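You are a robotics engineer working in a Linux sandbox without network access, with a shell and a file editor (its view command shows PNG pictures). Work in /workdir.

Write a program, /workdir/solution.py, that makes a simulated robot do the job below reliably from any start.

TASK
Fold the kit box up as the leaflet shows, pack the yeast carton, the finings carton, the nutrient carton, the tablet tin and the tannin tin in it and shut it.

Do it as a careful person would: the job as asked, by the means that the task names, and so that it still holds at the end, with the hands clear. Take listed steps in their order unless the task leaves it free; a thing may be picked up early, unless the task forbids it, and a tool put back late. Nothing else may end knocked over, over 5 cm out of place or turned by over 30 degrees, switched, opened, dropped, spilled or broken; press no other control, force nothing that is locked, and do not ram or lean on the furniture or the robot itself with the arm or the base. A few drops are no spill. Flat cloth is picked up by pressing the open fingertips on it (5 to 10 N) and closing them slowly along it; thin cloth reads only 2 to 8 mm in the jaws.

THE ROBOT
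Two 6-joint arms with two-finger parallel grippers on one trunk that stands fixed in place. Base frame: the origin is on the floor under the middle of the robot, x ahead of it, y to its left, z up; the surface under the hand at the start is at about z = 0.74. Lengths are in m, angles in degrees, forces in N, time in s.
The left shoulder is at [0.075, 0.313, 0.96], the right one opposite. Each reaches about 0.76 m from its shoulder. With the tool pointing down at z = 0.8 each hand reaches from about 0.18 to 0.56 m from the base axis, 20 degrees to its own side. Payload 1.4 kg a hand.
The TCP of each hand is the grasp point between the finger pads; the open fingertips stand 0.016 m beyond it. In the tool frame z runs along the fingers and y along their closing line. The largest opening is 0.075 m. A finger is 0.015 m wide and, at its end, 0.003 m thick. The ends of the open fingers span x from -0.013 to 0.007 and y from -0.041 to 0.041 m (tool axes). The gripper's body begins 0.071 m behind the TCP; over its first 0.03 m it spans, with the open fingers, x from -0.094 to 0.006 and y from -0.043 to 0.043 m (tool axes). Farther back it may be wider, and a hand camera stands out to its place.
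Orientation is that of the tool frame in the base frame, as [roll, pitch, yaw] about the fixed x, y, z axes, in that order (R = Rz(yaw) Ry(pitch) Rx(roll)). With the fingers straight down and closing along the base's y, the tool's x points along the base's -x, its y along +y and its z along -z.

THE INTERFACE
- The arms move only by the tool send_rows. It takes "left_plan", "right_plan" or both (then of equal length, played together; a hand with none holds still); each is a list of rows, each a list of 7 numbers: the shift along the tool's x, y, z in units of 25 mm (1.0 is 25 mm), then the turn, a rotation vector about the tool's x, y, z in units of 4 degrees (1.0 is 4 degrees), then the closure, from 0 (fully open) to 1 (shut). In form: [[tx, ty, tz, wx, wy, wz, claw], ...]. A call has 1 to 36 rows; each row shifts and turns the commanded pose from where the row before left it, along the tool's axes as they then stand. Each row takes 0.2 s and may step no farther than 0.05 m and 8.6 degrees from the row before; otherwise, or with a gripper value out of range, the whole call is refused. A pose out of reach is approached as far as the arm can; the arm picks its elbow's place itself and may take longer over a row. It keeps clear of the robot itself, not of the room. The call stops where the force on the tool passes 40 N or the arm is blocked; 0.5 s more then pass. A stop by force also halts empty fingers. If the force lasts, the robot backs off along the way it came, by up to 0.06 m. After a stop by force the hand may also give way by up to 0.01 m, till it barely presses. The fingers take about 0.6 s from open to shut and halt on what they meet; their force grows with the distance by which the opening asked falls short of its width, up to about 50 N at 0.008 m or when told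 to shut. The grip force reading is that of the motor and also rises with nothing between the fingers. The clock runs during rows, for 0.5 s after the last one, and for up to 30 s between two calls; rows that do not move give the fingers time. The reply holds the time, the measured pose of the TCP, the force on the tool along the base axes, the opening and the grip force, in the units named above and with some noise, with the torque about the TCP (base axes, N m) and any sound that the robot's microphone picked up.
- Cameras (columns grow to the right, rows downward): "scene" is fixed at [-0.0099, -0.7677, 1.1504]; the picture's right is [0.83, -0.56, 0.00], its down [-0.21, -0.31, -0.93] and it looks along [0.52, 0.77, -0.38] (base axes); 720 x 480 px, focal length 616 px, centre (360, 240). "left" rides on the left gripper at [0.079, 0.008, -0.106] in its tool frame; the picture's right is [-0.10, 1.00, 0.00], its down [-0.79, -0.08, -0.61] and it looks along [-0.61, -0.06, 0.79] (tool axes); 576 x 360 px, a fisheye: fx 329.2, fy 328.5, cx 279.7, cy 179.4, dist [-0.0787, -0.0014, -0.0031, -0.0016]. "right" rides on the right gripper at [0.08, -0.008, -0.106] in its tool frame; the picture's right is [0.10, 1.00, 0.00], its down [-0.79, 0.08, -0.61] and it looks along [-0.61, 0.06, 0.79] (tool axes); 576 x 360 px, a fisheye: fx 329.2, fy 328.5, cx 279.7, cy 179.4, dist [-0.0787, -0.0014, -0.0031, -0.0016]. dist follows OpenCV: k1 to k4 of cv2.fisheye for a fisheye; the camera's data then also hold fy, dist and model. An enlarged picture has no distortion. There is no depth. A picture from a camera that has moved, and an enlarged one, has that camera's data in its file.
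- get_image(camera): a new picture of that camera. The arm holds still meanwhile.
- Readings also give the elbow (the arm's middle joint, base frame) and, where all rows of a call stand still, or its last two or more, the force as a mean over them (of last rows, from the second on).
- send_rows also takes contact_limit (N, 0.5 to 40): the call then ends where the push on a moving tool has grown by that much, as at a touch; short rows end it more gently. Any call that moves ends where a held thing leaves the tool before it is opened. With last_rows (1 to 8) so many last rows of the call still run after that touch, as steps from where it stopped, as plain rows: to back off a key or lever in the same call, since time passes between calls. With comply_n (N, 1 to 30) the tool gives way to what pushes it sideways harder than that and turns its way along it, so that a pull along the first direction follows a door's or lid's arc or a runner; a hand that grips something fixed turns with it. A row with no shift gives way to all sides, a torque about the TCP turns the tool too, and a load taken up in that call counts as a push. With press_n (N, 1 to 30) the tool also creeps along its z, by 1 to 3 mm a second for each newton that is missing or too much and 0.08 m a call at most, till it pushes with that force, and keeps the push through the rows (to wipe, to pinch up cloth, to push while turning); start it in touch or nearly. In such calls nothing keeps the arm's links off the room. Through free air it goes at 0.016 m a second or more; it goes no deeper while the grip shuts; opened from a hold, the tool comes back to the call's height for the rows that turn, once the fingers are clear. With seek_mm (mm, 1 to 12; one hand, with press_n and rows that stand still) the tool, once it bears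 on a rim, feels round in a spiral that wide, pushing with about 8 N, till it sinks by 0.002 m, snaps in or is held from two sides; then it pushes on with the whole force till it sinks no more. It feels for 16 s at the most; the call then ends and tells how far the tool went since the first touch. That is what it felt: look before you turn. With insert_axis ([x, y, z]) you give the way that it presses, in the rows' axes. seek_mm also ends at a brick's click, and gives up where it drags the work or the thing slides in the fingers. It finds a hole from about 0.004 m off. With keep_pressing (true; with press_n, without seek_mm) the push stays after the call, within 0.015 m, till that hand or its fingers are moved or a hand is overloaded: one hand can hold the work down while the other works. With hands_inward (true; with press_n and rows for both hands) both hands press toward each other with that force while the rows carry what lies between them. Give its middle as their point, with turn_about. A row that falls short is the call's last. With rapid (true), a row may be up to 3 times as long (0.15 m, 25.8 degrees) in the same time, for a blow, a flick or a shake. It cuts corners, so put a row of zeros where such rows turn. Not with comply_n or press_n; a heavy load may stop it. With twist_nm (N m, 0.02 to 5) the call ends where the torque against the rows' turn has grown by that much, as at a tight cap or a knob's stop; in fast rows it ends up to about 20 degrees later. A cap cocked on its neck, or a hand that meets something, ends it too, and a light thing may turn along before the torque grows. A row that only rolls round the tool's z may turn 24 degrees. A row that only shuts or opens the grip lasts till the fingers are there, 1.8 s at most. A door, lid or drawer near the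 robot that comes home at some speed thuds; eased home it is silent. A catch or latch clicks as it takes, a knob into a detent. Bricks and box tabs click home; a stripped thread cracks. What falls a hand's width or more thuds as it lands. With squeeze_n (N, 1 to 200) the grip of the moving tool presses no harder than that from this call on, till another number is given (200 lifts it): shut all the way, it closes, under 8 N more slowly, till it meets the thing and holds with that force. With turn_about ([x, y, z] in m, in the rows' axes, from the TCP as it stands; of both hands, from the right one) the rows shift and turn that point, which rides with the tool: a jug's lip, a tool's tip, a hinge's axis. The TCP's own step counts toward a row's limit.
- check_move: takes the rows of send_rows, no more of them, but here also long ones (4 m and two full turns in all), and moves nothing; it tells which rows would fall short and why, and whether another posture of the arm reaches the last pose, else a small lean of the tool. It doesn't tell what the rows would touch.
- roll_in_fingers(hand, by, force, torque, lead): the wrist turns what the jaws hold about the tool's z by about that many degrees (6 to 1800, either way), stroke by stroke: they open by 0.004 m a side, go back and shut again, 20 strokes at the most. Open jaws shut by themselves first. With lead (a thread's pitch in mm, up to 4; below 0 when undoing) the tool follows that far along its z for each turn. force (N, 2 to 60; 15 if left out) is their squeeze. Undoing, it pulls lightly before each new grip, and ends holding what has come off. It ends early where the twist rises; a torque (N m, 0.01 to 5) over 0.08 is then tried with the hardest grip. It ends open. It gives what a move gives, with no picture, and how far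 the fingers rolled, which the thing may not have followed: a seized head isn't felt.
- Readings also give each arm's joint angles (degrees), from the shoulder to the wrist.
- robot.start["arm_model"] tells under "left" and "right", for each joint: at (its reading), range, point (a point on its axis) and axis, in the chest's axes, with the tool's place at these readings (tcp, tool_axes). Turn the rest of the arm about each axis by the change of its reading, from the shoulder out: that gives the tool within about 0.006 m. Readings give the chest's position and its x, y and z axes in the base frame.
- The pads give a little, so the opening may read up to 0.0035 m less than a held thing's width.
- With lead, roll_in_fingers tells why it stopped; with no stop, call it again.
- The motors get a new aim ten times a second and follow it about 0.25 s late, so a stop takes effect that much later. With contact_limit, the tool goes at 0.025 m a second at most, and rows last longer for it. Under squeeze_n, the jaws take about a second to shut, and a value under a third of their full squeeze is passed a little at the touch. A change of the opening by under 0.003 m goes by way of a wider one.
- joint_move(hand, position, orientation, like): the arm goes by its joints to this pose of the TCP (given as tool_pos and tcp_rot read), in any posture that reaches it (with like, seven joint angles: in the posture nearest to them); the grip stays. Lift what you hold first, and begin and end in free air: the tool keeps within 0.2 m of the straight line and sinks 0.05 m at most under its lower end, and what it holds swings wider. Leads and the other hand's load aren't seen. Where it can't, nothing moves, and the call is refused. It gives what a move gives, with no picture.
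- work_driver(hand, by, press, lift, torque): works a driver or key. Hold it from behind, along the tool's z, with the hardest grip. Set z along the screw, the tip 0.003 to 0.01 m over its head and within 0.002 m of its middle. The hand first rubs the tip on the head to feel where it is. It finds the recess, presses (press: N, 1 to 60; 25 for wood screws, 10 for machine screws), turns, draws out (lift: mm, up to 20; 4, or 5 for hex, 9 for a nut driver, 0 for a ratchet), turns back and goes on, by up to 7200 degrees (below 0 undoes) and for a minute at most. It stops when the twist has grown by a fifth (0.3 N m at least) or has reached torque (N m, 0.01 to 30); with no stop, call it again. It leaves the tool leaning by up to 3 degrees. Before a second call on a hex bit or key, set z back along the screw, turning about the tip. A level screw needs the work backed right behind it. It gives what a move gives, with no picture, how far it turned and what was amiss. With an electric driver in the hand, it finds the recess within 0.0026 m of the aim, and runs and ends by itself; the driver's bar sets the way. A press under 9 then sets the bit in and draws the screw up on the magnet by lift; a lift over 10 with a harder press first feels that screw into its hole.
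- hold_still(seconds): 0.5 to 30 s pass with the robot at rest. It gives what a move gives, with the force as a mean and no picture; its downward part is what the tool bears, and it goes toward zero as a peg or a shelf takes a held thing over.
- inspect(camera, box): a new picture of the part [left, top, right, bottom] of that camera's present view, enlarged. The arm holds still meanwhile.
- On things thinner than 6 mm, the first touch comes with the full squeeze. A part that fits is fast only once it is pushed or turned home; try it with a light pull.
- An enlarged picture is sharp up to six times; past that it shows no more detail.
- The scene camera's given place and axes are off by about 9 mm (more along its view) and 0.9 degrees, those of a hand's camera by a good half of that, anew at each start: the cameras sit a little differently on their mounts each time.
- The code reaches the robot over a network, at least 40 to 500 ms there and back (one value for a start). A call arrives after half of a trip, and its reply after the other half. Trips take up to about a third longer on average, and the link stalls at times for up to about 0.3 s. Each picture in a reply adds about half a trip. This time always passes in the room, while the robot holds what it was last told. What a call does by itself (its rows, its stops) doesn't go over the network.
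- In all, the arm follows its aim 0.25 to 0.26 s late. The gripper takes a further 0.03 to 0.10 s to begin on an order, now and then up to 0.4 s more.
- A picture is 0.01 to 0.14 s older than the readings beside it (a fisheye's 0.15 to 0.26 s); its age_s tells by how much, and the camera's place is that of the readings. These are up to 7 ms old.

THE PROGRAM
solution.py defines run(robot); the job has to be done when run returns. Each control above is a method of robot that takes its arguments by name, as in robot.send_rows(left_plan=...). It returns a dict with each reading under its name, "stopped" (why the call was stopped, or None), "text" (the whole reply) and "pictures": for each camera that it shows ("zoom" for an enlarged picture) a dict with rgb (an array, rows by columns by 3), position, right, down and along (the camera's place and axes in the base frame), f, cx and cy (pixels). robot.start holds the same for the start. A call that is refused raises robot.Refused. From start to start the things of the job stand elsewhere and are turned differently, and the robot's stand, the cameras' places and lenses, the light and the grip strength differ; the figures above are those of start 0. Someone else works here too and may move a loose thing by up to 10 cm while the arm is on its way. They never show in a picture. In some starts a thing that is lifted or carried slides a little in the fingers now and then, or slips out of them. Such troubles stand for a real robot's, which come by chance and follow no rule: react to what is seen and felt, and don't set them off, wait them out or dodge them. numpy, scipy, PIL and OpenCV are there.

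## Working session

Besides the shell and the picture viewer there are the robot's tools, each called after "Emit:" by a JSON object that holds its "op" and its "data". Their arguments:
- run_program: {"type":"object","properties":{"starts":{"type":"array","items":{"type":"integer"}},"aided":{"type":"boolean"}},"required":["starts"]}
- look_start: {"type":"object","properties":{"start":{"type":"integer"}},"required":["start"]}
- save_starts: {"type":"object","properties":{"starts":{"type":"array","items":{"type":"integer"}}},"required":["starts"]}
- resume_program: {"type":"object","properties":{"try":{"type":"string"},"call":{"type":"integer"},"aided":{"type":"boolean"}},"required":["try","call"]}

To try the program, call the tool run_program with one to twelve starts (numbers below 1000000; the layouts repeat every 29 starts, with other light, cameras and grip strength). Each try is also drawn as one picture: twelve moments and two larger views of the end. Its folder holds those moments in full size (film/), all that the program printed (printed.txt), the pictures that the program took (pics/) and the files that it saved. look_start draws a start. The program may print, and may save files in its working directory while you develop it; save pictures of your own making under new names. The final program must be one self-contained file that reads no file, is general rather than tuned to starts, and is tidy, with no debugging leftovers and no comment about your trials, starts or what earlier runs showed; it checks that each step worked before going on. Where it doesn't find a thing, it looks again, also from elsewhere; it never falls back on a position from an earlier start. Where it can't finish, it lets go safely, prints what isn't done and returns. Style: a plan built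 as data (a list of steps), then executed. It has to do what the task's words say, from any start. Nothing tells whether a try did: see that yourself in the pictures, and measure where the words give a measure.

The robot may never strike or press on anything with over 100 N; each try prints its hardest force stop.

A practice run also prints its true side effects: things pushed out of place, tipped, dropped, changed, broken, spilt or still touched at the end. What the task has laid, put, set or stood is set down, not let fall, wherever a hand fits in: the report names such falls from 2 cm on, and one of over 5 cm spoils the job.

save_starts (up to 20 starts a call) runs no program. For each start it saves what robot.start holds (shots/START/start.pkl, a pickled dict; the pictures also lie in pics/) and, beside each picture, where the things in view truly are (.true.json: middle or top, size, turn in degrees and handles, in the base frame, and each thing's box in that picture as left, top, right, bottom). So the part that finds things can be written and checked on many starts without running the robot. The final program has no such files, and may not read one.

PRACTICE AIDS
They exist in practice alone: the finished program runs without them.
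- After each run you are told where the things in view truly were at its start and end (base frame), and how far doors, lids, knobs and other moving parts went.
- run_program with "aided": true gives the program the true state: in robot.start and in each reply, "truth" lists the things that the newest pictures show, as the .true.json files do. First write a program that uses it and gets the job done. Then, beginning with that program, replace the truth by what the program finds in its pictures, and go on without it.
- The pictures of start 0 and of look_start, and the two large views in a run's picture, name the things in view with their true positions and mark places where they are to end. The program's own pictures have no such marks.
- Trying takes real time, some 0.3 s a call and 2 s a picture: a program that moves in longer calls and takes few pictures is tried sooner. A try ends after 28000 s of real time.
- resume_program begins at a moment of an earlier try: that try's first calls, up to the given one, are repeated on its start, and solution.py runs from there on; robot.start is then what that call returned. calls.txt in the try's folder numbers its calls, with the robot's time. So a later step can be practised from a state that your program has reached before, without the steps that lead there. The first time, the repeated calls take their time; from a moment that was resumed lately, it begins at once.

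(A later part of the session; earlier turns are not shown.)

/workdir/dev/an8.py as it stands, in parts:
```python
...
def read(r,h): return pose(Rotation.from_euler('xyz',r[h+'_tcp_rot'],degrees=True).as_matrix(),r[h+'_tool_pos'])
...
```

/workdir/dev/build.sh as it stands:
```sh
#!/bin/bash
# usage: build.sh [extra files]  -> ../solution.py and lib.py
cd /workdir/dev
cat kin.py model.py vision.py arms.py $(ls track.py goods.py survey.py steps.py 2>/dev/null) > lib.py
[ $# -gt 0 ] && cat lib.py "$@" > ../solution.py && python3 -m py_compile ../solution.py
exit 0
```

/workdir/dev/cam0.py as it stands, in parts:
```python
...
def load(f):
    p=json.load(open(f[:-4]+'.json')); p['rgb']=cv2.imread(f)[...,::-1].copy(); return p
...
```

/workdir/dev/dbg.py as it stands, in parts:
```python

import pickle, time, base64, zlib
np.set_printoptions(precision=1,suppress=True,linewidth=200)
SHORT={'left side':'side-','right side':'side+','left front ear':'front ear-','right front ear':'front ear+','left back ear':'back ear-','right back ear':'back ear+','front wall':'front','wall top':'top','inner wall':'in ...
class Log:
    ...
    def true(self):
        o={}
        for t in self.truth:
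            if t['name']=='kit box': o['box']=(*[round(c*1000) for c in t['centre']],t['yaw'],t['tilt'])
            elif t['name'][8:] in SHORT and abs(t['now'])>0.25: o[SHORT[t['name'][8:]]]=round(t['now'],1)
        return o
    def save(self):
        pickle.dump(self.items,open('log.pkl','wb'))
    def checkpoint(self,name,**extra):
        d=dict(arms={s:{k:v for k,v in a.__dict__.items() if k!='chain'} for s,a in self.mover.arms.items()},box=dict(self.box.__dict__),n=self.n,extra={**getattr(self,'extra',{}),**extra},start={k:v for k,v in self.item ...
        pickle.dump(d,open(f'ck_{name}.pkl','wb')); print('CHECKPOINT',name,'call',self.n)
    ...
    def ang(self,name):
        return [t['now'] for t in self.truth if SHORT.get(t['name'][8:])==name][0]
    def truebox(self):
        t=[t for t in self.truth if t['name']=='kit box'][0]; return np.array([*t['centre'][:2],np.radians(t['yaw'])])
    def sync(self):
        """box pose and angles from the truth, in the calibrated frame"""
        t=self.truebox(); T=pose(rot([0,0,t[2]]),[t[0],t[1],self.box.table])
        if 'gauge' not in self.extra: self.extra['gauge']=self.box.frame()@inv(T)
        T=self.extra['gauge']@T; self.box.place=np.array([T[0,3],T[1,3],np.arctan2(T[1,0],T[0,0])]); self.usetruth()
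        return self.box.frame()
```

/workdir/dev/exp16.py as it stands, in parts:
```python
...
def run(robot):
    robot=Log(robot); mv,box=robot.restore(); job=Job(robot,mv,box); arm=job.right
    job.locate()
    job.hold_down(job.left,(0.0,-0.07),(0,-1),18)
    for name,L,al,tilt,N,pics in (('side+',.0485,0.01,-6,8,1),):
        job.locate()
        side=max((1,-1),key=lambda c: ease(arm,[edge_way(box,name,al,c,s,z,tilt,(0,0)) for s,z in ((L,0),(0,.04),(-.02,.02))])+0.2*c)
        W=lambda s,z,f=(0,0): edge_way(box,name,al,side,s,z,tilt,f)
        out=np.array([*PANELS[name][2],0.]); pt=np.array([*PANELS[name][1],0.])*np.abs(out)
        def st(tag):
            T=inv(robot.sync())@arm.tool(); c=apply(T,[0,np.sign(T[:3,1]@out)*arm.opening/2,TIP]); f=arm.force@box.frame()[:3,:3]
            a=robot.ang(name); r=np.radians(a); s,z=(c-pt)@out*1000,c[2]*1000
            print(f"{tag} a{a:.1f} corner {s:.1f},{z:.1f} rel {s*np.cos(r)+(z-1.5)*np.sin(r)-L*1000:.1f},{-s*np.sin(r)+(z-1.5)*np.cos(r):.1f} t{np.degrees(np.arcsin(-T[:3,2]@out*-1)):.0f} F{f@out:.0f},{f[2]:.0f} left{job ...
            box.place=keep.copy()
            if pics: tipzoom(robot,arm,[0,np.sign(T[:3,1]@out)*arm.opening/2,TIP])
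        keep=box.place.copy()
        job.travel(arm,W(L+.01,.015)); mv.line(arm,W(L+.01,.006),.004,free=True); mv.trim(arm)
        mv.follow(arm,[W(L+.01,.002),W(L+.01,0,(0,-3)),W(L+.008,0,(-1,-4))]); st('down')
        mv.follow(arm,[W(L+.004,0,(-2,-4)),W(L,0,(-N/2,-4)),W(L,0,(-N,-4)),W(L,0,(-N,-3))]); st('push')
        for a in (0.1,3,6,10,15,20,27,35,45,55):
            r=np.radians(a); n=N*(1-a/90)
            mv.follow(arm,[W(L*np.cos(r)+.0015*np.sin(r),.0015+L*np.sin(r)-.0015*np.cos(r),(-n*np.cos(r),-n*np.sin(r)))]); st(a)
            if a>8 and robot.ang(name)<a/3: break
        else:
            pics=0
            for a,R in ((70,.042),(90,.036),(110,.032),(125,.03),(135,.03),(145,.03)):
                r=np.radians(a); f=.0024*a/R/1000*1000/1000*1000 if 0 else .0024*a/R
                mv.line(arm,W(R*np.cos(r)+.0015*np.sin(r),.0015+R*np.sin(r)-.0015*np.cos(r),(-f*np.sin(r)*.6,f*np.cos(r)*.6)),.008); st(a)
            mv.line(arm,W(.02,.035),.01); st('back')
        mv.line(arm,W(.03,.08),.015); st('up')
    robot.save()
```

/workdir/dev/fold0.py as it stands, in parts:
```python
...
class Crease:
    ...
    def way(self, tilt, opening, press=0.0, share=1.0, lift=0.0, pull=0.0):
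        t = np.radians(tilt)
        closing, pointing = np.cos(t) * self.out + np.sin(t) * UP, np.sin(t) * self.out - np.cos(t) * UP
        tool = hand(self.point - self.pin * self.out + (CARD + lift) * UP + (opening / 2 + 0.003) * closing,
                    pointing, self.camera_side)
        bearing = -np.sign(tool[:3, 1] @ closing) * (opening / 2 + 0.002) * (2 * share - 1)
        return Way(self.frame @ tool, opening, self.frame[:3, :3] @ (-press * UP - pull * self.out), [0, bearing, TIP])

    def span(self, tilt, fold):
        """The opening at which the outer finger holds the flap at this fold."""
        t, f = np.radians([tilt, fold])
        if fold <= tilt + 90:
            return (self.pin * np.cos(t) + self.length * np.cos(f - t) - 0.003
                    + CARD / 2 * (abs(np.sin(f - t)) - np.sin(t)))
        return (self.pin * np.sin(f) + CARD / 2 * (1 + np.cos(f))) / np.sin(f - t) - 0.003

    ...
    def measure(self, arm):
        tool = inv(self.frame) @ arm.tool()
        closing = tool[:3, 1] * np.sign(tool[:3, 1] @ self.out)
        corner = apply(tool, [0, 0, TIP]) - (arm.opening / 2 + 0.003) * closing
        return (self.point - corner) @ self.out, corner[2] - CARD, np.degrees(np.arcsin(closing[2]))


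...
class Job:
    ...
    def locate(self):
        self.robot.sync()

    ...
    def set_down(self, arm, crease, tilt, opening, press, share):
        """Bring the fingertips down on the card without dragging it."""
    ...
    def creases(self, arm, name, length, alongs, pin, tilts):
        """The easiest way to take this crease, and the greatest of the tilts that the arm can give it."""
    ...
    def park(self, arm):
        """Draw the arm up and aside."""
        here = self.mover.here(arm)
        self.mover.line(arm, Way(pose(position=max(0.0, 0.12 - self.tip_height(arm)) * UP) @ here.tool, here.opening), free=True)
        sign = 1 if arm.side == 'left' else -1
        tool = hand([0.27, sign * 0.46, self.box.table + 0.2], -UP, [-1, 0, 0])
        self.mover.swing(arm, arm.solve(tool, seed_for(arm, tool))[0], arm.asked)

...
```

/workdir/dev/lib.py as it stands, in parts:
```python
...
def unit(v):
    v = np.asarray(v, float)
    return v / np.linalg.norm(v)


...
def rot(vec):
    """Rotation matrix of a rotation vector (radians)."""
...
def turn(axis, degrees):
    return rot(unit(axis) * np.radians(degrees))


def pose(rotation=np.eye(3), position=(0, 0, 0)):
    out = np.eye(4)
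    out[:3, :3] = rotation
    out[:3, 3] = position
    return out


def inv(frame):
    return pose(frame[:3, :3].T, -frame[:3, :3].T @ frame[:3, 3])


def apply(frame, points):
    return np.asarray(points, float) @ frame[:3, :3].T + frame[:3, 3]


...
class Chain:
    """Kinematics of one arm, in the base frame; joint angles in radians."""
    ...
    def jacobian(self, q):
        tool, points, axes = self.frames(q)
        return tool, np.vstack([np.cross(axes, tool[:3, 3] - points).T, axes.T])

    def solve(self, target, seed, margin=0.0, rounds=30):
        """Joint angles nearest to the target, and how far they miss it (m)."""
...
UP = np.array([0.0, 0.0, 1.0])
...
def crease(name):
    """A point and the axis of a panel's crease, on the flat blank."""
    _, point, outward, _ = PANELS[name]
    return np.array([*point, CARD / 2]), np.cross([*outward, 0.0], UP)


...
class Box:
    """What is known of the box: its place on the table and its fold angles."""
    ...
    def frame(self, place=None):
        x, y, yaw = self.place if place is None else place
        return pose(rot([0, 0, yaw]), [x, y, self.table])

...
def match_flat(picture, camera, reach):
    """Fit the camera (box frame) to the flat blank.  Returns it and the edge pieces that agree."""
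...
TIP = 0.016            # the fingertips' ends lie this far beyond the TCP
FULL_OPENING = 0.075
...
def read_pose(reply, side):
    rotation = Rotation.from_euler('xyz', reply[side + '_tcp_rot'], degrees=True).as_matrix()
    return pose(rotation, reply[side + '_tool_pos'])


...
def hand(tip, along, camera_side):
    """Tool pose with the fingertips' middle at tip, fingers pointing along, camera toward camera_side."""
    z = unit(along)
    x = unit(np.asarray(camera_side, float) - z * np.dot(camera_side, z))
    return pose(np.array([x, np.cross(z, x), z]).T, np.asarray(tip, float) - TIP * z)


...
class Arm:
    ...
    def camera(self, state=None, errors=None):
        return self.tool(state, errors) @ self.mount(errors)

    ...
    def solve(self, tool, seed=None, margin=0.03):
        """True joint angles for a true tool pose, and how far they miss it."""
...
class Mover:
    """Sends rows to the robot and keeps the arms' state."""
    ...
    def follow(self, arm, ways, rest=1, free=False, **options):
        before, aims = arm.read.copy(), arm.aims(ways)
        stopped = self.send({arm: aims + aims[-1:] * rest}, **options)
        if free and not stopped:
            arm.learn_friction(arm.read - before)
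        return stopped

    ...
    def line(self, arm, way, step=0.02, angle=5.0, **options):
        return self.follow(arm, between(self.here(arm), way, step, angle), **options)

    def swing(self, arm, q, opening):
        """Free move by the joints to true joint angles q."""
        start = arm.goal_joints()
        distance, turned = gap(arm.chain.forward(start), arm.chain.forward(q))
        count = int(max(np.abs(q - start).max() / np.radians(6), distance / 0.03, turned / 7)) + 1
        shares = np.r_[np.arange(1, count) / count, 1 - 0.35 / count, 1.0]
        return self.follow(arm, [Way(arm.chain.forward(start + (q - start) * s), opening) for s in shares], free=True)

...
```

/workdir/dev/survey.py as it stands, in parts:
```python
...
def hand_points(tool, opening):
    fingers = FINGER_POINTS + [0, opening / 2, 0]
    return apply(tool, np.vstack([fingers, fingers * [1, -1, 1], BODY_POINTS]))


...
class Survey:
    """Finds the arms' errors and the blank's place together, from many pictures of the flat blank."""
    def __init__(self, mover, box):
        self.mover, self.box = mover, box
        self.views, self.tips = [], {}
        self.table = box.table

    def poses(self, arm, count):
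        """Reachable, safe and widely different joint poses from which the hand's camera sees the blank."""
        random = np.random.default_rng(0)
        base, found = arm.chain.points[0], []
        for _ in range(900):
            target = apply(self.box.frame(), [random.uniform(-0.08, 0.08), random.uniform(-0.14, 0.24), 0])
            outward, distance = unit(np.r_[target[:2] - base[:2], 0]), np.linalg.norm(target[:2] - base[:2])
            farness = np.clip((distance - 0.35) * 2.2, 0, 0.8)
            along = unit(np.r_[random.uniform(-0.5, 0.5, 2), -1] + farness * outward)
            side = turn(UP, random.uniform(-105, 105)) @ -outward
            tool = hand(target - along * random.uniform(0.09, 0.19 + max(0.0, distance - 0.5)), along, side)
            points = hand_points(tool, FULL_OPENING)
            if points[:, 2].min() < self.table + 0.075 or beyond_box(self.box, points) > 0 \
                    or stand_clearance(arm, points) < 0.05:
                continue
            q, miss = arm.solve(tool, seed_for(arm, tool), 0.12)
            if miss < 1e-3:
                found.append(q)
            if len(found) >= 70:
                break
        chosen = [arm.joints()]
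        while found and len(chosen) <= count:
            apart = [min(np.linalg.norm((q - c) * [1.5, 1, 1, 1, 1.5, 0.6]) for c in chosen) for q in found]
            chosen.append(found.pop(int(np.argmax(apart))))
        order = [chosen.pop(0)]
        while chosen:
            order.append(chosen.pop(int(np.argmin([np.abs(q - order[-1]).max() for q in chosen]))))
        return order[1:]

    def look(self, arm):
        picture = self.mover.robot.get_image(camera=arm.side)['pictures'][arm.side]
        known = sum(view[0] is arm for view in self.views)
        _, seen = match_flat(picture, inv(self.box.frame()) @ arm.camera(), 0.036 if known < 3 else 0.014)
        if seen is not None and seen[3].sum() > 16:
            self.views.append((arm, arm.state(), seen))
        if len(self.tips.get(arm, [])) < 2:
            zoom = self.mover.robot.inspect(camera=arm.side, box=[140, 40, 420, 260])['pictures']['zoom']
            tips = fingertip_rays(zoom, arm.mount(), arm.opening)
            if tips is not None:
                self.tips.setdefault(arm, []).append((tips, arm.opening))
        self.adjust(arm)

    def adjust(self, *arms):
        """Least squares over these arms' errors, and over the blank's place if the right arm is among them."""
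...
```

View /workdir/pics/m.png

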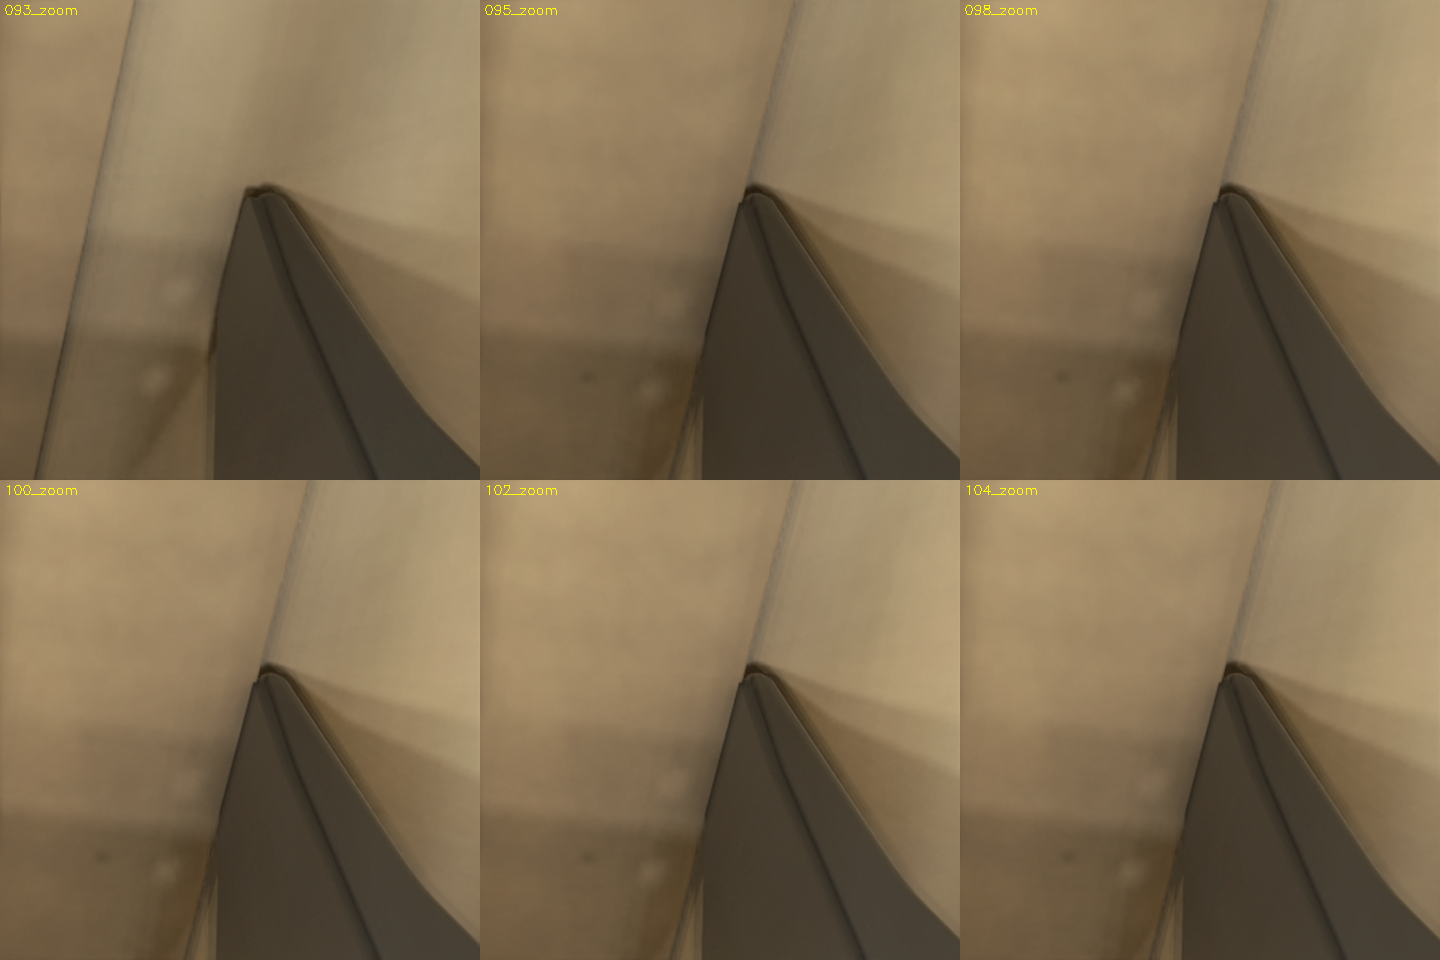

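```bash
cd /workdir/dev; python3 - <<'E'
s=open('exp16.py').read()
s=s.replace("for a in (0.1,3,6,10,15,20,27,35,45,55):","for a in (5,10,14,18,22,27,33,40,47,55):").replace("if a>8 and robot.ang(name)<a/3: break","if a>25 and robot.ang(name)<a/4: break")
open('exp16.py','w').write(s)
E
./build.sh dbg.py state.py fold0.py exp16.py
```

```text
(no output)
```

Emit:
{"op": "resume_program", "data": {"try": "021_start4", "call": 62, "aided": true}}

```text
start 4: the program ran to its end; ended at 170 s after 26 calls; force stops 0; side effects: kit box is still touched; picture: runs/025_start4/film.png
truly, at the start (base frame, m): kit box middle [0.454, -0.101, 0.741], turned -179.0 degrees; yeast carton middle [0.423, 0.4, 0.754], turned -19.0 degrees; kit box inside top [0.454, -0.103, 0.743], turned -179.0 degrees; finings carton middle [0.44, 0.318, 0.755], turned -19.0 degrees; nutrient carton middle [0.377, 0.263, 0.755], turned -19.0 degrees; tablet tin middle [0.512, 0.37, 0.755], turned -19.0 degrees; tannin tin middle [0.466, 0.233, 0.755], turned -19.0 degrees; kit box right front ear middle [0.326, 0.004, 0.741], turned to -0.0 degrees (shut 90.0, open 0.0); kit box right side middle [0.328, -0.103, 0.741], turned to 0.0 degrees (shut 90.0, open 0.0); kit box front wall middle [0.452, 0.005, 0.741], turned to -0.0 degrees (shut 90.0, open 0.0); kit box wall top middle [0.452, 0.033, 0.741], turned to -0.0 degrees (shut 90.0, open 0.0); kit box right back ear middle [0.33, -0.209, 0.741], turned to 0.0 degrees (shut 90.0, open 0.0); kit box inner wall middle [0.451, 0.061, 0.741], turned to -0.0 degrees (shut 90.0, open 0.0); kit box back wall middle [0.456, -0.207, 0.741], turned to -0.0 degrees (shut 90.0, open 0.0); kit box right lid wing middle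 [0.342, -0.313, 0.741], turned to 0.0 degrees (shut 90.0, open 0.0); kit box left front ear middle [0.578, 0.009, 0.741], turned to -0.0 degrees (shut 90.0, open 0.0)
truly, at the end (base frame, m): kit box middle [0.455, -0.101, 0.741], turned -179.0 degrees; yeast carton middle [0.423, 0.4, 0.754], turned -19.0 degrees; kit box inside top [0.455, -0.103, 0.743], turned -179.0 degrees; finings carton middle [0.44, 0.318, 0.755], turned -19.0 degrees; nutrient carton middle [0.377, 0.263, 0.755], turned -19.0 degrees; tablet tin middle [0.512, 0.37, 0.755], turned -19.0 degrees; kit box front wall middle [0.453, 0.005, 0.741], turned to 0.0 degrees (shut 90.0, open 0.0); kit box wall top middle [0.452, 0.033, 0.742], turned to -0.0 degrees (shut 90.0, open 0.0); kit box inner wall middle [0.452, 0.061, 0.742], turned to -0.0 degrees (shut 90.0, open 0.0); kit box right side middle [0.328, -0.103, 0.742], turned to 0.5 degrees (shut 90.0, open 0.0); kit box right front ear middle [0.327, 0.004, 0.742], turned to 0.0 degrees (shut 90.0, open 0.0); kit box left front ear middle [0.579, 0.009, 0.742], turned to 0.0 degrees (shut 90.0, open 0.0); kit box right back ear middle [0.331, -0.209, 0.742], turned to 0.0 degrees (shut 90.0, open 0.0); kit box left side middle [0.581, -0.099, 0.741], turned to 0.0 degrees (shut 90.0, open 0.0); kit box back wall middle [0.457, -0.207, 0.741], turned to -0.0 degrees (shut 90.0, open 0.0); kit box right lid wing middle [0.343, -0.313, 0.741], turned to 0.0 degrees (shut 90.0, open 0.0)
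truly, parts that move: kit box right front ear turns from 90 (shut) to 0 (open) degrees: -0 at the start, -0 to -0 on the way, 0 at the end; kit box right side turns from 90 (shut) to 0 (open) degrees: 0 at the start, 0 to 5 on the way, 0.5 at the end; kit box front wall turns from 90 (shut) to 0 (open) degrees: -0 at the start, -0 to -0 on the way, 0 at the end; kit box wall top turns from 90 (shut) to 0 (open) degrees: -0 at the start, -0 to -0 on the way, -0 at the end; kit box right back ear turns from 90 (shut) to 0 (open) degrees: 0 at the start, 0 to 0 on the way, 0 at the end; kit box inner wall turns from 90 (shut) to 0 (open) degrees: -0 at the start, -0 to -0 on the way, -0 at the end; kit box back wall turns from 90 (shut) to 0 (open) degrees: -0 at the start, -0 to -0 on the way, -0 at the end; kit box right lid wing turns from 90 (shut) to 0 (open) degrees: 0 at the start, 0 to 0 on the way, 0 at the end
hold left [ 0.   1.  19.1] [  4.4 -73.   -2.4]
down a0.0 corner 58.0,2.2 rel 9.5,0.7 t-6 F4,8 left19 b(454, -101, 741, -179.0)
push a0.1 corner 43.8,2.8 rel -4.7,1.2 t-7 F9,5 left19 b(454, -101, 741, -179.0)
5 a0.1 corner 43.4,3.3 rel -5.1,1.7 t-7 F5,-1 left20 b(454, -101, 741, -179.0)
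10 a0.3 corner 43.6,3.8 rel -4.9,2.0 t-6 F5,-2 left19 b(454, -101, 741, -179.0)
14 a2.6 corner 43.7,5.8 rel -4.7,2.4 t-6 F5,-1 left19 b(454, -101, 741, -179.0)
18 a4.9 corner 44.3,7.7 rel -3.8,2.4 t-6 F4,-4 left20 b(455, -101, 741, -179.0)
22 a0.5 corner 18.5,22.6 rel -29.8,20.9 t-11 F1,0 left20 b(455, -101, 741, -179.0)
27 a0.5 corner 17.0,23.0 rel -31.3,21.4 t-11 F-1,-1 left20 b(455, -101, 741, -179.0)
up a0.5 corner 31.6,80.4 rel -16.2,78.6 t-6 F0,-1 left19 b(455, -101, 741, -179.0)
```

```bash
cd /workdir/dev; cat > an14.py <<'E'
import pickle,sys
from lib import *
np.set_printoptions(precision=2,suppress=True,linewidth=220)
L=pickle.load(open(sys.argv[1]+'/log.pkl','rb')); st=L[0][2]
ch=Chain(st['arm_model']['right'],pose(np.array(st['chest axes']).T,st['chest position']))
for i,(n,kw,r,note) in enumerate(L[1:],1):
    if n!='send_rows' or 'right_plan' not in kw: continue
    a=note['arms']['right']
    q=ch.solve(read_pose(r,'right'),np.radians(r['right_joint angles'])[ch.used],-.1)[0]
    T,J=ch.jacobian(q); w=np.r_[r['right_ft_force'],r['right_torque']]
    print(i,'aim-q',np.degrees(a['aim']-q),'goal-q',np.degrees(a['goal']-q),'lean',a['lean'].round(0),'tau',-J.T@w,'F',w[:3])
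print(r['text'])
E
python3 an14.py ../runs/025_start4
```

```text
4 aim-q [ 0.1   0.99  0.5  -1.11  1.09 -0.91] goal-q [-0.2  -0.21 -0.45  0.29  0.28 -0.02] lean [ 1.  1.  1. -1.  1. -1.] tau [ 0.44  0.31  0.38  0.08 -0.25  0.07] F [ 1.5 -0.5  1. ]
5 aim-q [-0.03  1.43  0.48 -1.27  1.22 -0.82] goal-q [-0.19  0.37 -0.15 -0.08  0.21  0.08] lean [ 1.  1.  1. -1.  1. -1.] tau [ 0.01  0.19  0.14  0.01  0.02 -0.02] F [0.1 0.1 0.6]
6 aim-q [-0.06  1.53  0.38 -1.04  1.21 -0.85] goal-q [-0.22  0.22 -0.14  0.21  0.21  0.06] lean [ 1.  1.  1. -1.  1. -1.] tau [ 0.13  0.3   0.27  0.04 -0.08  0.02] F [0.6 0.  0.9]
7 aim-q [-0.33  1.2  -0.86  0.66  1.01 -0.78] goal-q [-0.1  -0.33  0.2  -0.29 -0.2   0.13] lean [-1.  1. -1.  1.  1. -1.] tau [-0.19  0.25 -0.15 -0.22  0.13 -0.1 ] F [-1.3 -0.1  1.4]
8 aim-q [-0.36 -1.36  0.56 -1.17 -0.83 -0.74] goal-q [-0.03 -0.14  0.18 -0.17  0.08  0.17] lean [-1. -1.  1. -1. -1. -1.] tau [ 0.17 -0.05  0.58  0.46 -0.02  0.05] F [ 1.9  0.9 -1.4]
9 aim-q [-0.59  2.16 -0.41 -2.51 -0.4  -0.93] goal-q [-0.15  0.22  0.39 -0.87  0.31  0.13] lean [-1.  1. -1.  0. -1. -1.] tau [-0.57  1.47 -0.48 -1.09  0.21 -0.16] F [-4.4 -1.2  7.8]
11 aim-q [-1.    1.13 -1.81 -8.79  3.94 -2.3 ] goal-q [ 0.37  0.17  0.69 -0.47 -0.45  0.53] lean [-1.  1. -1.  1. -1. -1.] tau [-1.06 -0.05 -2.5  -2.    0.61 -0.34] F [-8.5 -2.3  5.2]
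13 aim-q [-0.88 -2.5  -2.08 -7.09  3.87 -2.18] goal-q [ 0.43 -0.44  0.54  0.29 -0.51  0.59] lean [-1. -1. -1.  1. -1. -1.] tau [-0.8  -1.38 -2.23 -1.17  0.57 -0.24] F [-5.4 -1.  -1.3]
15 aim-q [-0.86 -2.92 -2.07 -5.94  3.47 -2.1 ] goal-q [ 0.38 -1.04  0.35  0.99 -0.44  0.53] lean [-1. -1. -1.  1. -1. -1.] tau [-0.74 -1.65 -2.3  -1.09  0.62 -0.24] F [-5.1 -1.  -2.4]
17 aim-q [-0.89 -2.9  -2.12 -5.23  3.09 -2.06] goal-q [ 0.29 -1.16  0.15  1.31 -0.45  0.45] lean [-1. -1. -1.  1. -1. -1.] tau [-1.01 -1.03 -1.66 -0.85  0.65 -0.21] F [-4.9  0.1 -1.1]
19 aim-q [-0.81 -2.79 -2.38 -4.3   2.79 -1.82] goal-q [ 0.31 -1.18 -0.26  1.81 -0.36  0.56] lean [-1. -1. -1.  1. -1. -1.] tau [-0.79 -1.8  -2.   -0.76  0.62 -0.2 ] F [-4.2 -0.2 -3.8]
21 aim-q [-0.41 -1.33 -0.47 -1.61  1.11 -1.03] goal-q [ 0.65  0.16  1.5   4.05 -1.64  1.22] lean [-1. -1. -1.  1. -1. -1.] tau [-0.64 -0.   -0.1  -0.11  0.34 -0.1 ] F [-1.5  1.2  0.3]
23 aim-q [-0.38 -1.57 -0.79 -0.05  0.48 -0.7 ] goal-q [ 0.59 -0.2   1.01  5.02 -1.79  1.39] lean [-1. -1. -1.  1. -1. -1.] tau [ 0.09 -0.18  0.08  0.14  0.01  0.02] F [ 0.7  0.2 -0.9]
25 aim-q [-0.63 -1.39 -0.77  0.65 -0.93 -0.82] goal-q [-0.32 -0.03  0.19 -0.13 -0.04  0.09] lean [-1. -1. -1.  1. -1. -1.] tau [-0.04 -0.43 -0.33 -0.02  0.06 -0.07] F [-0.3  0.1 -1.3]
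6.35 times; it has an f, cx and cy of its own
```

```bash
cd /workdir/dev; python3 - <<'E'
s=open('exp16.py').read()
s=s.replace("for a in (5,10,14,18,22,27,33,40,47,55):","for a in (3,6,9,12,15,18,22,27,33,40,47,55):").replace("n=N*(1-a/90)","n=N*min(1,1.5-a/50)")
s=s.replace("(-n*np.cos(r),-n*np.sin(r)))]); st(a)","(-n*np.cos(r),-n*np.sin(r)+3))],rest=3); st(a)")
s=s.replace("(('side+',.0485,0.01,-6,8,1),)","(('side+',.0485,0.0,-6,14,0),)").replace("(0.0,-0.07),(0,-1),18","(0.0,-0.05),(0,-1),22")
s=s.replace("F{f@out:.0f},{f[2]:.0f}","F{f@out:.1f},{f[2]:.1f} ax{f@out*np.cos(r)+f[2]*np.sin(r):.1f} tan{-f@out*np.sin(r)+f[2]*np.cos(r):.1f}")
s=s.replace("        keep=box.place.copy()\n","        box.place[:2]-=.004*(box.frame()[:3,:3]@out)[:2]; box.table+=.002; keep=box.place.copy()\n")
open('exp16.py','w').write(s)
E
grep -n "mean" ../runs/025_start4/calls.txt | head -2; python3 -c "
import pickle; L=pickle.load(open('../runs/025_start4/log.pkl','rb')); print(L[3][2]['text']); print(L[3][2].keys())"
./build.sh dbg.py state.py fold0.py exp16.py
```

```text
clock: 140.4
left_tool_pos: [0.4432, -0.0279, 0.7559]
left_tcp_rot: [-144.0, 1.9, -177.5]
left_ft_force: [0.1, 0.2, 18.7]
left_mean force: [0.04, 1.0, 19.06]
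left_torque: [-0.07, 0.02, 0.03]
left_opening: 0.0001
left_finger_force: 44.6
left_joint angles: [28.6, 57.1, 0.0, 81.3, 19.6, 60.7, 36.3]
left_elbow: [0.2741, 0.1815, 1.1018]
right_tool_pos: [0.2834, -0.4739, 0.9569]
right_tcp_rot: [-177.8, 0.7, 178.9]
right_ft_force: [-0.4, 0.6, -0.7]
right_mean force: [-0.54, 0.4, -0.38]
right_torque: [0.02, 0.0, 0.0]
right_opening: 0.075
right_finger_force: 0.0
right_joint angles: [-32.4, 8.9, 0.0, 100.1, 69.2, 91.5, -31.2]
right_elbow: [0.1114, -0.3314, 1.2211]
left joints allow a turn about the tool's z of: [160.0, -80.0]
chest position: [-0.0002, 0.0, 0.96]
chest axes: [[1.0, 0.0, 0.0003], [0.0, 1.0, 0.0], [-0.0003, 0.0, 1.0]]
dict_keys(['stopped', 'text', 'clock', 'left_tool_pos', 'left_tcp_rot', 'left_ft_force', 'left_mean force', 'left_torque', 'left_opening', 'left_finger_force', 'left_joint angles', 'left_elbow', 'right_tool_pos', 'right_tcp_rot', 'right_ft_force', 'right_mean force', 'right_torque', 'right_opening', 'right_finger_force', 'right_joint angles', 'right_elbow', "left joints allow a turn about the tool's z of", 'chest position', 'chest axes', 'truth', 'pictures'])
```

Emit:
{"op": "resume_program", "data": {"try": "021_start4", "call": 62, "aided": true}}

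```text
start 4: the program ran to its end; ended at 173 s after 19 calls; force stops 0; side effects: kit box is still touched; picture: runs/026_start4/film.png
truly, at the start (base frame, m): kit box middle [0.454, -0.101, 0.741], turned -179.0 degrees; yeast carton middle [0.423, 0.4, 0.754], turned -19.0 degrees; kit box inside top [0.454, -0.103, 0.743], turned -179.0 degrees; finings carton middle [0.44, 0.318, 0.755], turned -19.0 degrees; nutrient carton middle [0.377, 0.263, 0.755], turned -19.0 degrees; tablet tin middle [0.512, 0.37, 0.755], turned -19.0 degrees; tannin tin middle [0.466, 0.233, 0.755], turned -19.0 degrees; kit box right front ear middle [0.326, 0.004, 0.741], turned to -0.0 degrees (shut 90.0, open 0.0); kit box right side middle [0.328, -0.103, 0.741], turned to 0.0 degrees (shut 90.0, open 0.0); kit box front wall middle [0.452, 0.005, 0.741], turned to -0.0 degrees (shut 90.0, open 0.0); kit box wall top middle [0.452, 0.033, 0.741], turned to -0.0 degrees (shut 90.0, open 0.0); kit box right back ear middle [0.33, -0.209, 0.741], turned to 0.0 degrees (shut 90.0, open 0.0); kit box inner wall middle [0.451, 0.061, 0.741], turned to -0.0 degrees (shut 90.0, open 0.0); kit box back wall middle [0.456, -0.207, 0.741], turned to -0.0 degrees (shut 90.0, open 0.0); kit box right lid wing middle [0.342, -0.313, 0.741], turned to 0.0 degrees (shut 90.0, open 0.0); kit box left front ear middle [0.578, 0.009, 0.741], turned to -0.0 degrees (shut 90.0, open 0.0)
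truly, at the end (base frame, m): kit box middle [0.477, -0.099, 0.741], turned -175.0 degrees; yeast carton middle [0.423, 0.4, 0.754], turned -19.0 degrees; kit box inside top [0.478, -0.101, 0.743], turned -175.0 degrees; finings carton middle [0.44, 0.318, 0.755], turned -19.0 degrees; nutrient carton middle [0.377, 0.263, 0.755], turned -19.0 degrees; tannin tin middle [0.466, 0.233, 0.755], turned -19.0 degrees; kit box front wall middle [0.468, 0.006, 0.742], turned to 0.1 degrees (shut 90.0, open 0.0); kit box wall top middle [0.465, 0.034, 0.742], turned to -0.0 degrees (shut 90.0, open 0.0); kit box right side middle [0.352, -0.111, 0.742], turned to 0.9 degrees (shut 90.0, open 0.0); kit box inner wall middle [0.463, 0.061, 0.742], turned to -0.0 degrees (shut 90.0, open 0.0); kit box right front ear middle [0.342, -0.004, 0.742], turned to 0.3 degrees (shut 90.0, open 0.0); kit box left front ear middle [0.593, 0.019, 0.742], turned to 0.3 degrees (shut 90.0, open 0.0); kit box right back ear middle [0.361, -0.216, 0.742], turned to 0.0 degrees (shut 90.0, open 0.0); kit box left side middle [0.603, -0.088, 0.742], turned to 0.1 degrees (shut 90.0, open 0.0); kit box back wall middle [0.487, -0.205, 0.742], turned to 0.1 degrees (shut 90.0, open 0.0); kit box left back ear middle [0.612, -0.193, 0.742], turned to 0.0 degrees (shut 90.0, open 0.0)
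truly, parts that move: kit box right front ear turns from 90 (shut) to 0 (open) degrees: -0 at the start, -0 to 0.4 on the way, 0.3 at the end; kit box right side turns from 90 (shut) to 0 (open) degrees: 0 at the start, 0 to 1.7 on the way, 0.9 at the end; kit box front wall turns from 90 (shut) to 0 (open) degrees: -0 at the start, -0 to 0.5 on the way, 0.1 at the end; kit box wall top turns from 90 (shut) to 0 (open) degrees: -0 at the start, -0 to -0 on the way, -0 at the end; kit box right back ear turns from 90 (shut) to 0 (open) degrees: 0 at the start, 0 to 0 on the way, 0 at the end; kit box inner wall turns from 90 (shut) to 0 (open) degrees: -0 at the start, -0 to -0 on the way, -0 at the end; kit box back wall turns from 90 (shut) to 0 (open) degrees: -0 at the start, -0 to 0.1 on the way, 0.1 at the end; kit box right lid wing turns from 90 (shut) to 0 (open) degrees: 0 at the start, 0 to 0 on the way, 0 at the end
hold left [-0.1  0.8 23.2] [  8.2 -53.   -5.2]
down a0.0 corner 55.0,0.4 rel 6.5,-1.1 t-6 F3.9,6.1 ax3.9 tan6.1 left23 b(454, -101, 741, -179.0)
push a0.0 corner 42.9,1.5 rel -5.6,0.0 t-8 F12.7,3.0 ax12.7 tan3.0 left21 b(463, -101, 741, -178.0)
  STOP 73 row 4 (right hand): the arm was blocked (hand on something outside)
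3 a1.7 corner 45.8,2.6 rel -2.7,-0.2 t-8 F10.2,-1.9 ax10.1 tan-2.2 left22 b(467, -100, 741, -177.0)
6 a0.9 corner -17.1,32.4 rel -65.2,31.1 t-24 F-0.4,-0.6 ax-0.4 tan-0.6 left1 b(477, -99, 741, -175.0)
9 a0.9 corner -17.7,32.4 rel -65.8,31.2 t-24 F0.2,-1.1 ax0.2 tan-1.2 left1 b(477, -99, 741, -175.0)
12 a0.9 corner -23.7,36.2 rel -71.6,35.1 t-25 F-0.0,-1.1 ax-0.1 tan-1.1 left1 b(477, -99, 741, -175.0)
15 a0.9 corner -24.1,36.9 rel -72.1,35.8 t-25 F0.3,-1.4 ax0.3 tan-1.4 left2 b(477, -99, 741, -175.0)
18 a0.9 corner -25.5,37.9 rel -73.5,36.8 t-25 F-0.1,-1.3 ax-0.1 tan-1.3 left2 b(477, -99, 741, -175.0)
22 a0.9 corner -26.2,38.9 rel -74.1,37.8 t-25 F0.2,-1.1 ax0.2 tan-1.1 left2 b(477, -99, 741, -175.0)
27 a0.9 corner -21.5,38.4 rel -69.4,37.3 t-24 F0.1,-1.3 ax0.1 tan-1.3 left2 b(477, -99, 741, -175.0)
up a0.9 corner 45.9,80.2 rel -1.4,77.9 t-6 F-0.8,-1.8 ax-0.8 tan-1.8 left2 b(477, -99, 741, -175.0)
```

```bash
cd /workdir/dev; cat > an15.py <<'E'
import pickle,sys
from lib import *
from dbg import SHORT
np.set_printoptions(precision=2,suppress=True,linewidth=220)
L=pickle.load(open(sys.argv[1]+'/log.pkl','rb')); st=L[0][2]
for i,(n,kw,r,note) in enumerate(L[1:],1):
    if n!='send_rows' or 'right_plan' not in kw: continue
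    ang={SHORT[t['name'][8:]]:t['now'] for t in r['truth'] if t['name'][8:] in SHORT}
    name=max(ang,key=ang.get)
    if ang[name]<0.7: continue
    a=note['arms']['right']; T=a['tool']; pl,tb,_=note['box']; B=pose(rot([0,0,pl[2]]),[pl[0],pl[1],tb])
    p,ax=crease(name); p=apply(B,p); ax=B[:3,:3]@ax
    F=np.array(r.get('right_mean force',r['right_ft_force'])); M=np.array(r['right_torque'])
    tip=apply(T,[0,0,TIP])
    print(i,name,ang[name],'F',F,'M_hinge %.2f'%((M+np.cross(T[:3,3]-p,F))@ax),'M_tip %.2f'%((M+np.cross(T[:3,3]-tip,F))@ax),'o',r['right_opening'],'g',r['right_finger_force'])
E
sed -i 's/^import pickle, time/import numpy as np, pickle, time/' dbg.py; python3 an15.py ../runs/023_start5
```

```text
9 side- 1.0 F [ 6.4  1.  12.5] M_hinge -0.10 M_tip -0.35 o 0.0513 g 9.9
11 side- 2.7 F [ 6.6  1.4 11.9] M_hinge -0.16 M_tip -0.40 o 0.0508 g 6.0
13 side- 5.1 F [ 6.6  0.1 12.3] M_hinge -0.18 M_tip -0.42 o 0.0506 g 5.7
15 side- 7.3 F [ 6.6  0.8 12.4] M_hinge -0.22 M_tip -0.46 o 0.0508 g 5.7
27 side+ 0.8 F [-2.4  1.  15.2] M_hinge -0.21 M_tip -0.56 o 0.0529 g 9.3
28 side+ 2.9 F [-3.1  1.2 14.6] M_hinge -0.23 M_tip -0.57 o 0.0528 g 9.8
29 side+ 5.4 F [-1.5  1.3 14.6] M_hinge -0.21 M_tip -0.56 o 0.0527 g 8.6
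30 side+ 7.7 F [-2.1  0.7 14.5] M_hinge -0.28 M_tip -0.62 o 0.0526 g 7.8
31 side+ 10.9 F [-1.8  1.4 14.4] M_hinge -0.29 M_tip -0.63 o 0.0527 g 7.4
32 side+ 13.9 F [-2.4  1.  14.7] M_hinge -0.32 M_tip -0.65 o 0.0524 g 6.8
43 flap 1.4 F [ 1.38 -2.29 14.62] M_hinge -0.14 M_tip -0.42 o 0.0492 g 0.1
44 flap 1.9 F [ 1.8 -2.9 14.5] M_hinge -0.22 M_tip -0.47 o 0.0422 g 10.1
45 flap 4.7 F [ 0.9 -2.2 14. ] M_hinge -0.17 M_tip -0.46 o 0.042 g 9.2
46 flap 7.0 F [ 1.6 -2.6 14.5] M_hinge -0.19 M_tip -0.48 o 0.0418 g 8.0
47 flap 9.2 F [ 1.2 -1.7 14.9] M_hinge -0.21 M_tip -0.51 o 0.0418 g 8.3
48 flap 12.3 F [ 1.8 -2.9 14.3] M_hinge -0.28 M_tip -0.56 o 0.0419 g 7.4
49 flap 15.2 F [ 1.6 -1.6 14.9] M_hinge -0.25 M_tip -0.53 o 0.0418 g 7.0
50 flap 18.6 F [ 1.9 -2.7 13.2] M_hinge -0.25 M_tip -0.49 o 0.0415 g 5.9
51 flap 3.4 F [ 1.6 -1.3 11.8] M_hinge 0.04 M_tip -0.17 o 0.0268 g 0.0
52 flap 3.4 F [-2.6  0.8  5.5] M_hinge -0.02 M_tip -0.07 o 0.0629 g 0.1
53 flap 3.4 F [-0.1  0.3 -0.7] M_hinge 0.07 M_tip 0.08 o 0.063 g 0.1
54 flap 3.4 F [ 0.9 -0.4 -1.4] M_hinge -0.02 M_tip 0.03 o 0.063 g 0.1
55 flap 3.4 F [-1.3  2.  -0.1] M_hinge 0.11 M_tip -0.02 o 0.063 g 0.2
56 flap 3.4 F [ 0.3 -0.6  1.9] M_hinge -0.18 M_tip -0.02 o 0.063 g 0.1
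57 flap 3.4 F [-0.8 -0.3  1.1] M_hinge -0.10 M_tip -0.03 o 0.063 g 0.0
58 flap 3.4 F [ 1.6 -2.   0. ] M_hinge -0.09 M_tip -0.08 o 0.063 g 0.0
59 flap 3.4 F [-1.7  0.1 19.2] M_hinge -1.20 M_tip -0.01 o 0.063 g 0.1
60 flap 3.4 F [ 7.63 -0.16 14.27] M_hinge -0.99 M_tip -0.05 o 0.0575 g 5.1
61 wing- 3.6 F [ 7.4 -0.7 14. ] M_hinge -0.35 M_tip -0.52 o 0.0574 g 5.3
62 wing- 6.0 F [ 6.1 -0.7 14. ] M_hinge -0.38 M_tip -0.55 o 0.0573 g 4.0
63 wing- 8.9 F [ 5.7 -1.  13.9] M_hinge -0.43 M_tip -0.59 o 0.0573 g 3.7
64 flap 3.4 F [ 3.  -2.2 14.5] M_hinge -0.93 M_tip 0.00 o 0.0289 g 0.1
65 flap 3.5 F [-3.3  1.8  4.7] M_hinge -0.28 M_tip 0.01 o 0.0633 g 0.1
66 flap 3.5 F [-0.1  0.8 -1.5] M_hinge 0.10 M_tip 0.01 o 0.0629 g 0.1
```

```bash
cd /workdir/dev
python3 - <<'E'
s=open('survey.py').read()
old=s[s.index("        for _ in range(900):"):s.index("            points = hand_points(tool, FULL_OPENING)")]
new='''        for _ in range(900):
            target = apply(self.box.frame(), [random.uniform(-0.06, 0.06), random.uniform(-0.12, 0.22), 0])
            outward = unit(np.r_[target[:2] - base[:2], 0])
            tool = hand(np.zeros(3), np.r_[random.uniform(-0.55, 0.55, 2), -1], turn(UP, random.uniform(-105, 105)) @ -outward)
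            sight = tool[:3, :3] @ SIGHT
            tool[:3, 3] = target - sight * random.uniform(0.22, 0.36) - tool[:3, :3] @ arm.seat[:3, 3]
            if sight[2] > -0.62:
                continue
'''
s=s.replace(old,new)
s=s.replace("STAND = ","SIGHT = unit([-0.45, 0, 0.89])       # a free line of sight of the hand's camera, over the fingertips\nSTAND = ",1)
old=s[s.index("    def look(self, arm):"):s.index("        if len(self.tips.get(arm, [])) < 2:")]
new='''    def match(self, arm, state, picture, reach):
        _, seen = match_flat(picture, inv(self.box.frame()) @ arm.camera(state), reach)
        if seen is not None and seen[3].sum() > 16:
            self.views.append((arm, state, seen))

    def settle(self, arm):
        """Fit, and leave out the views that do not agree with the rest."""
        while True:
            self.adjust(arm)
            own, scatter = [view for view in self.views if view[0] is arm], self.scatter(arm)
            if len(own) < 3 or max(scatter) < 0.002:
                return len(own)
            self.views = [view for view in self.views if view is not own[int(np.argmax(scatter))]]

    def review(self, arm):
        """Match all of an arm's pictures again, now that its errors are known."""
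        self.views = [view for view in self.views if view[0] is not arm]
        for state, picture in self.pictures[arm]:
            self.match(arm, state, picture, 0.012)
        return self.settle(arm)

    def look(self, arm):
        picture = self.mover.robot.get_image(camera=arm.side)['pictures'][arm.side]
        self.pictures.setdefault(arm, []).append((arm.state(), picture))
        self.match(arm, arm.state(), picture, 0.036 if sum(view[0] is arm for view in self.views) < 4 else 0.016)
'''
s=s.replace(old,new)
s=s.replace("""                self.tips.setdefault(arm, []).append((tips, arm.opening))
        self.adjust(arm)""","""                self.tips.setdefault(arm, []).append((tips, arm.opening))
        self.settle(arm)""")
s=s.replace("self.views, self.tips = [], {}","self.views, self.tips, self.pictures = [], {}, {}")
open('survey.py','w').write(s)
E
cat > exp17.py <<'E'
def press_to(job, arm, way_at, want, rounds=2):
    """Raise or ease the push till the reading is the wanted one."""
    ask = want
    for _ in range(rounds):
        if abs(arm.force[2] - want) < 1.5: break
        ask += np.clip(want - arm.force[2], -6, 6)
        job.mover.follow(arm, [way_at(ask)], rest=2)
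    return ask

def pinch2(job, arm, name, L, al, mode, F=20, N=14, pin=0.013, pull=3, lean=45):
    mv, robot, box = job.mover, job.robot, job.box
    job.locate(); c, lean = job.creases(arm, name, L, (al,), pin, (lean, 40, 35, 30))
    O = min(0.075, L + pin + .005)
    job.set_down(arm, c, -3, O, F - 4, .7); out = [job.st(arm, c, name)]
    ask = press_to(job, arm, lambda f: c.way(-3, O, f - 4, .7), F - 4) + 4 if 0 else F
    ask = press_to(job, arm, lambda f: c.way(-3, O, f, .75), F, 3) if not mv.follow(arm, [c.way(-3, O, F - 2, .75)], rest=2) else F
    c.pin = c.measure(arm)[0]
    def W(t, span, opening, share, pl=pull):
        w = c.way(t, span, ask, share, pull=pl); w.opening = opening; return w
    if mode == 'pos':
        for _ in range(2):
            if not mv.follow(arm, [W(-3, c.span(0, 0), L - .014, .8, 0)], rest=6, squeeze_n=6): break
        out.append(job.st(arm, c, name)); o = arm.opening - (N - 4) / 4300
        c.pin = c.measure(arm)[0]
        mv.follow(arm, [W(-3, arm.opening, o, .9)], rest=5, squeeze_n=200)
    else:
        o = L - .014
        for _ in range(2):
            if not mv.follow(arm, [W(-3, c.span(0, 0), o, .85)], rest=6, squeeze_n=N): break
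    out.append(job.st(arm, c, name)); c.pin = c.measure(arm)[0]; span = arm.opening
    for ts in ((0, 4, 8, 12), (16, 20, 25), np.linspace(30, lean, 4)):
        mv.follow(arm, [W(t, span, o, min(1, .9 + t / 40)) for t in ts]); out.append(job.st(arm, c, name)); t = ts[-1]
        if robot.ang(name) < t / 2: break
    mv.follow(arm, [c.way(t, O, 6) for t in (t, t, *np.linspace(t, 0, 8))], squeeze_n=8); mv.line(arm, c.way(0, O, lift=.07), .015, free=True)
    print(name, mode, F, N, f'ask{ask:.0f}', ', '.join(out), '->', robot.ang(name), robot.true()['box'][:2])

def calibrate(robot):
    mv=Mover(robot); robot.mover=mv
    b=[t for t in robot.truth if t['name']=='kit box'][0]
    box=Box(*b['centre'][:2],np.radians(b['yaw']),0.74); robot.box=box; job=Job(robot,mv,box)
    sv=Survey(mv,box)
    for arm,other,n in ((job.right,job.left,13),(job.left,job.right,12)):
        job.park(other)
        for q in sv.poses(arm,n):
            mv.swing(arm,q,FULL_OPENING); sv.look(arm)
        k=len(sv.scatter(arm)); sv.review(arm)
        print('err',np.degrees(arm.errors[:6]),arm.errors[18:21]*1000,'views',k,'scatter',np.array(sv.scatter(arm))*1000)
    print('box',box.place[:2]*1000,np.degrees(box.place[2]),box.table,b['centre'],b['yaw'])
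    job.park(job.left); robot.sync()
    robot.checkpoint('cal')
    return job

def run(robot):
    robot=Log(robot); job=calibrate(robot)
    modes=('pos','sq') if robot.truebox()[0]<.37 else ('sq','pos')
    for k,(name,L,al) in enumerate((('side-',.0485,0),('side+',.0485,0),('wing-',.04,.222),('wing+',.04,.222),('flap',.04,0))):
        pinch2(job,job.right,name,L,al,modes[k%2])
    robot.save()
E
./build.sh dbg.py fold0.py exp17.py
```

```text
(no output)
```

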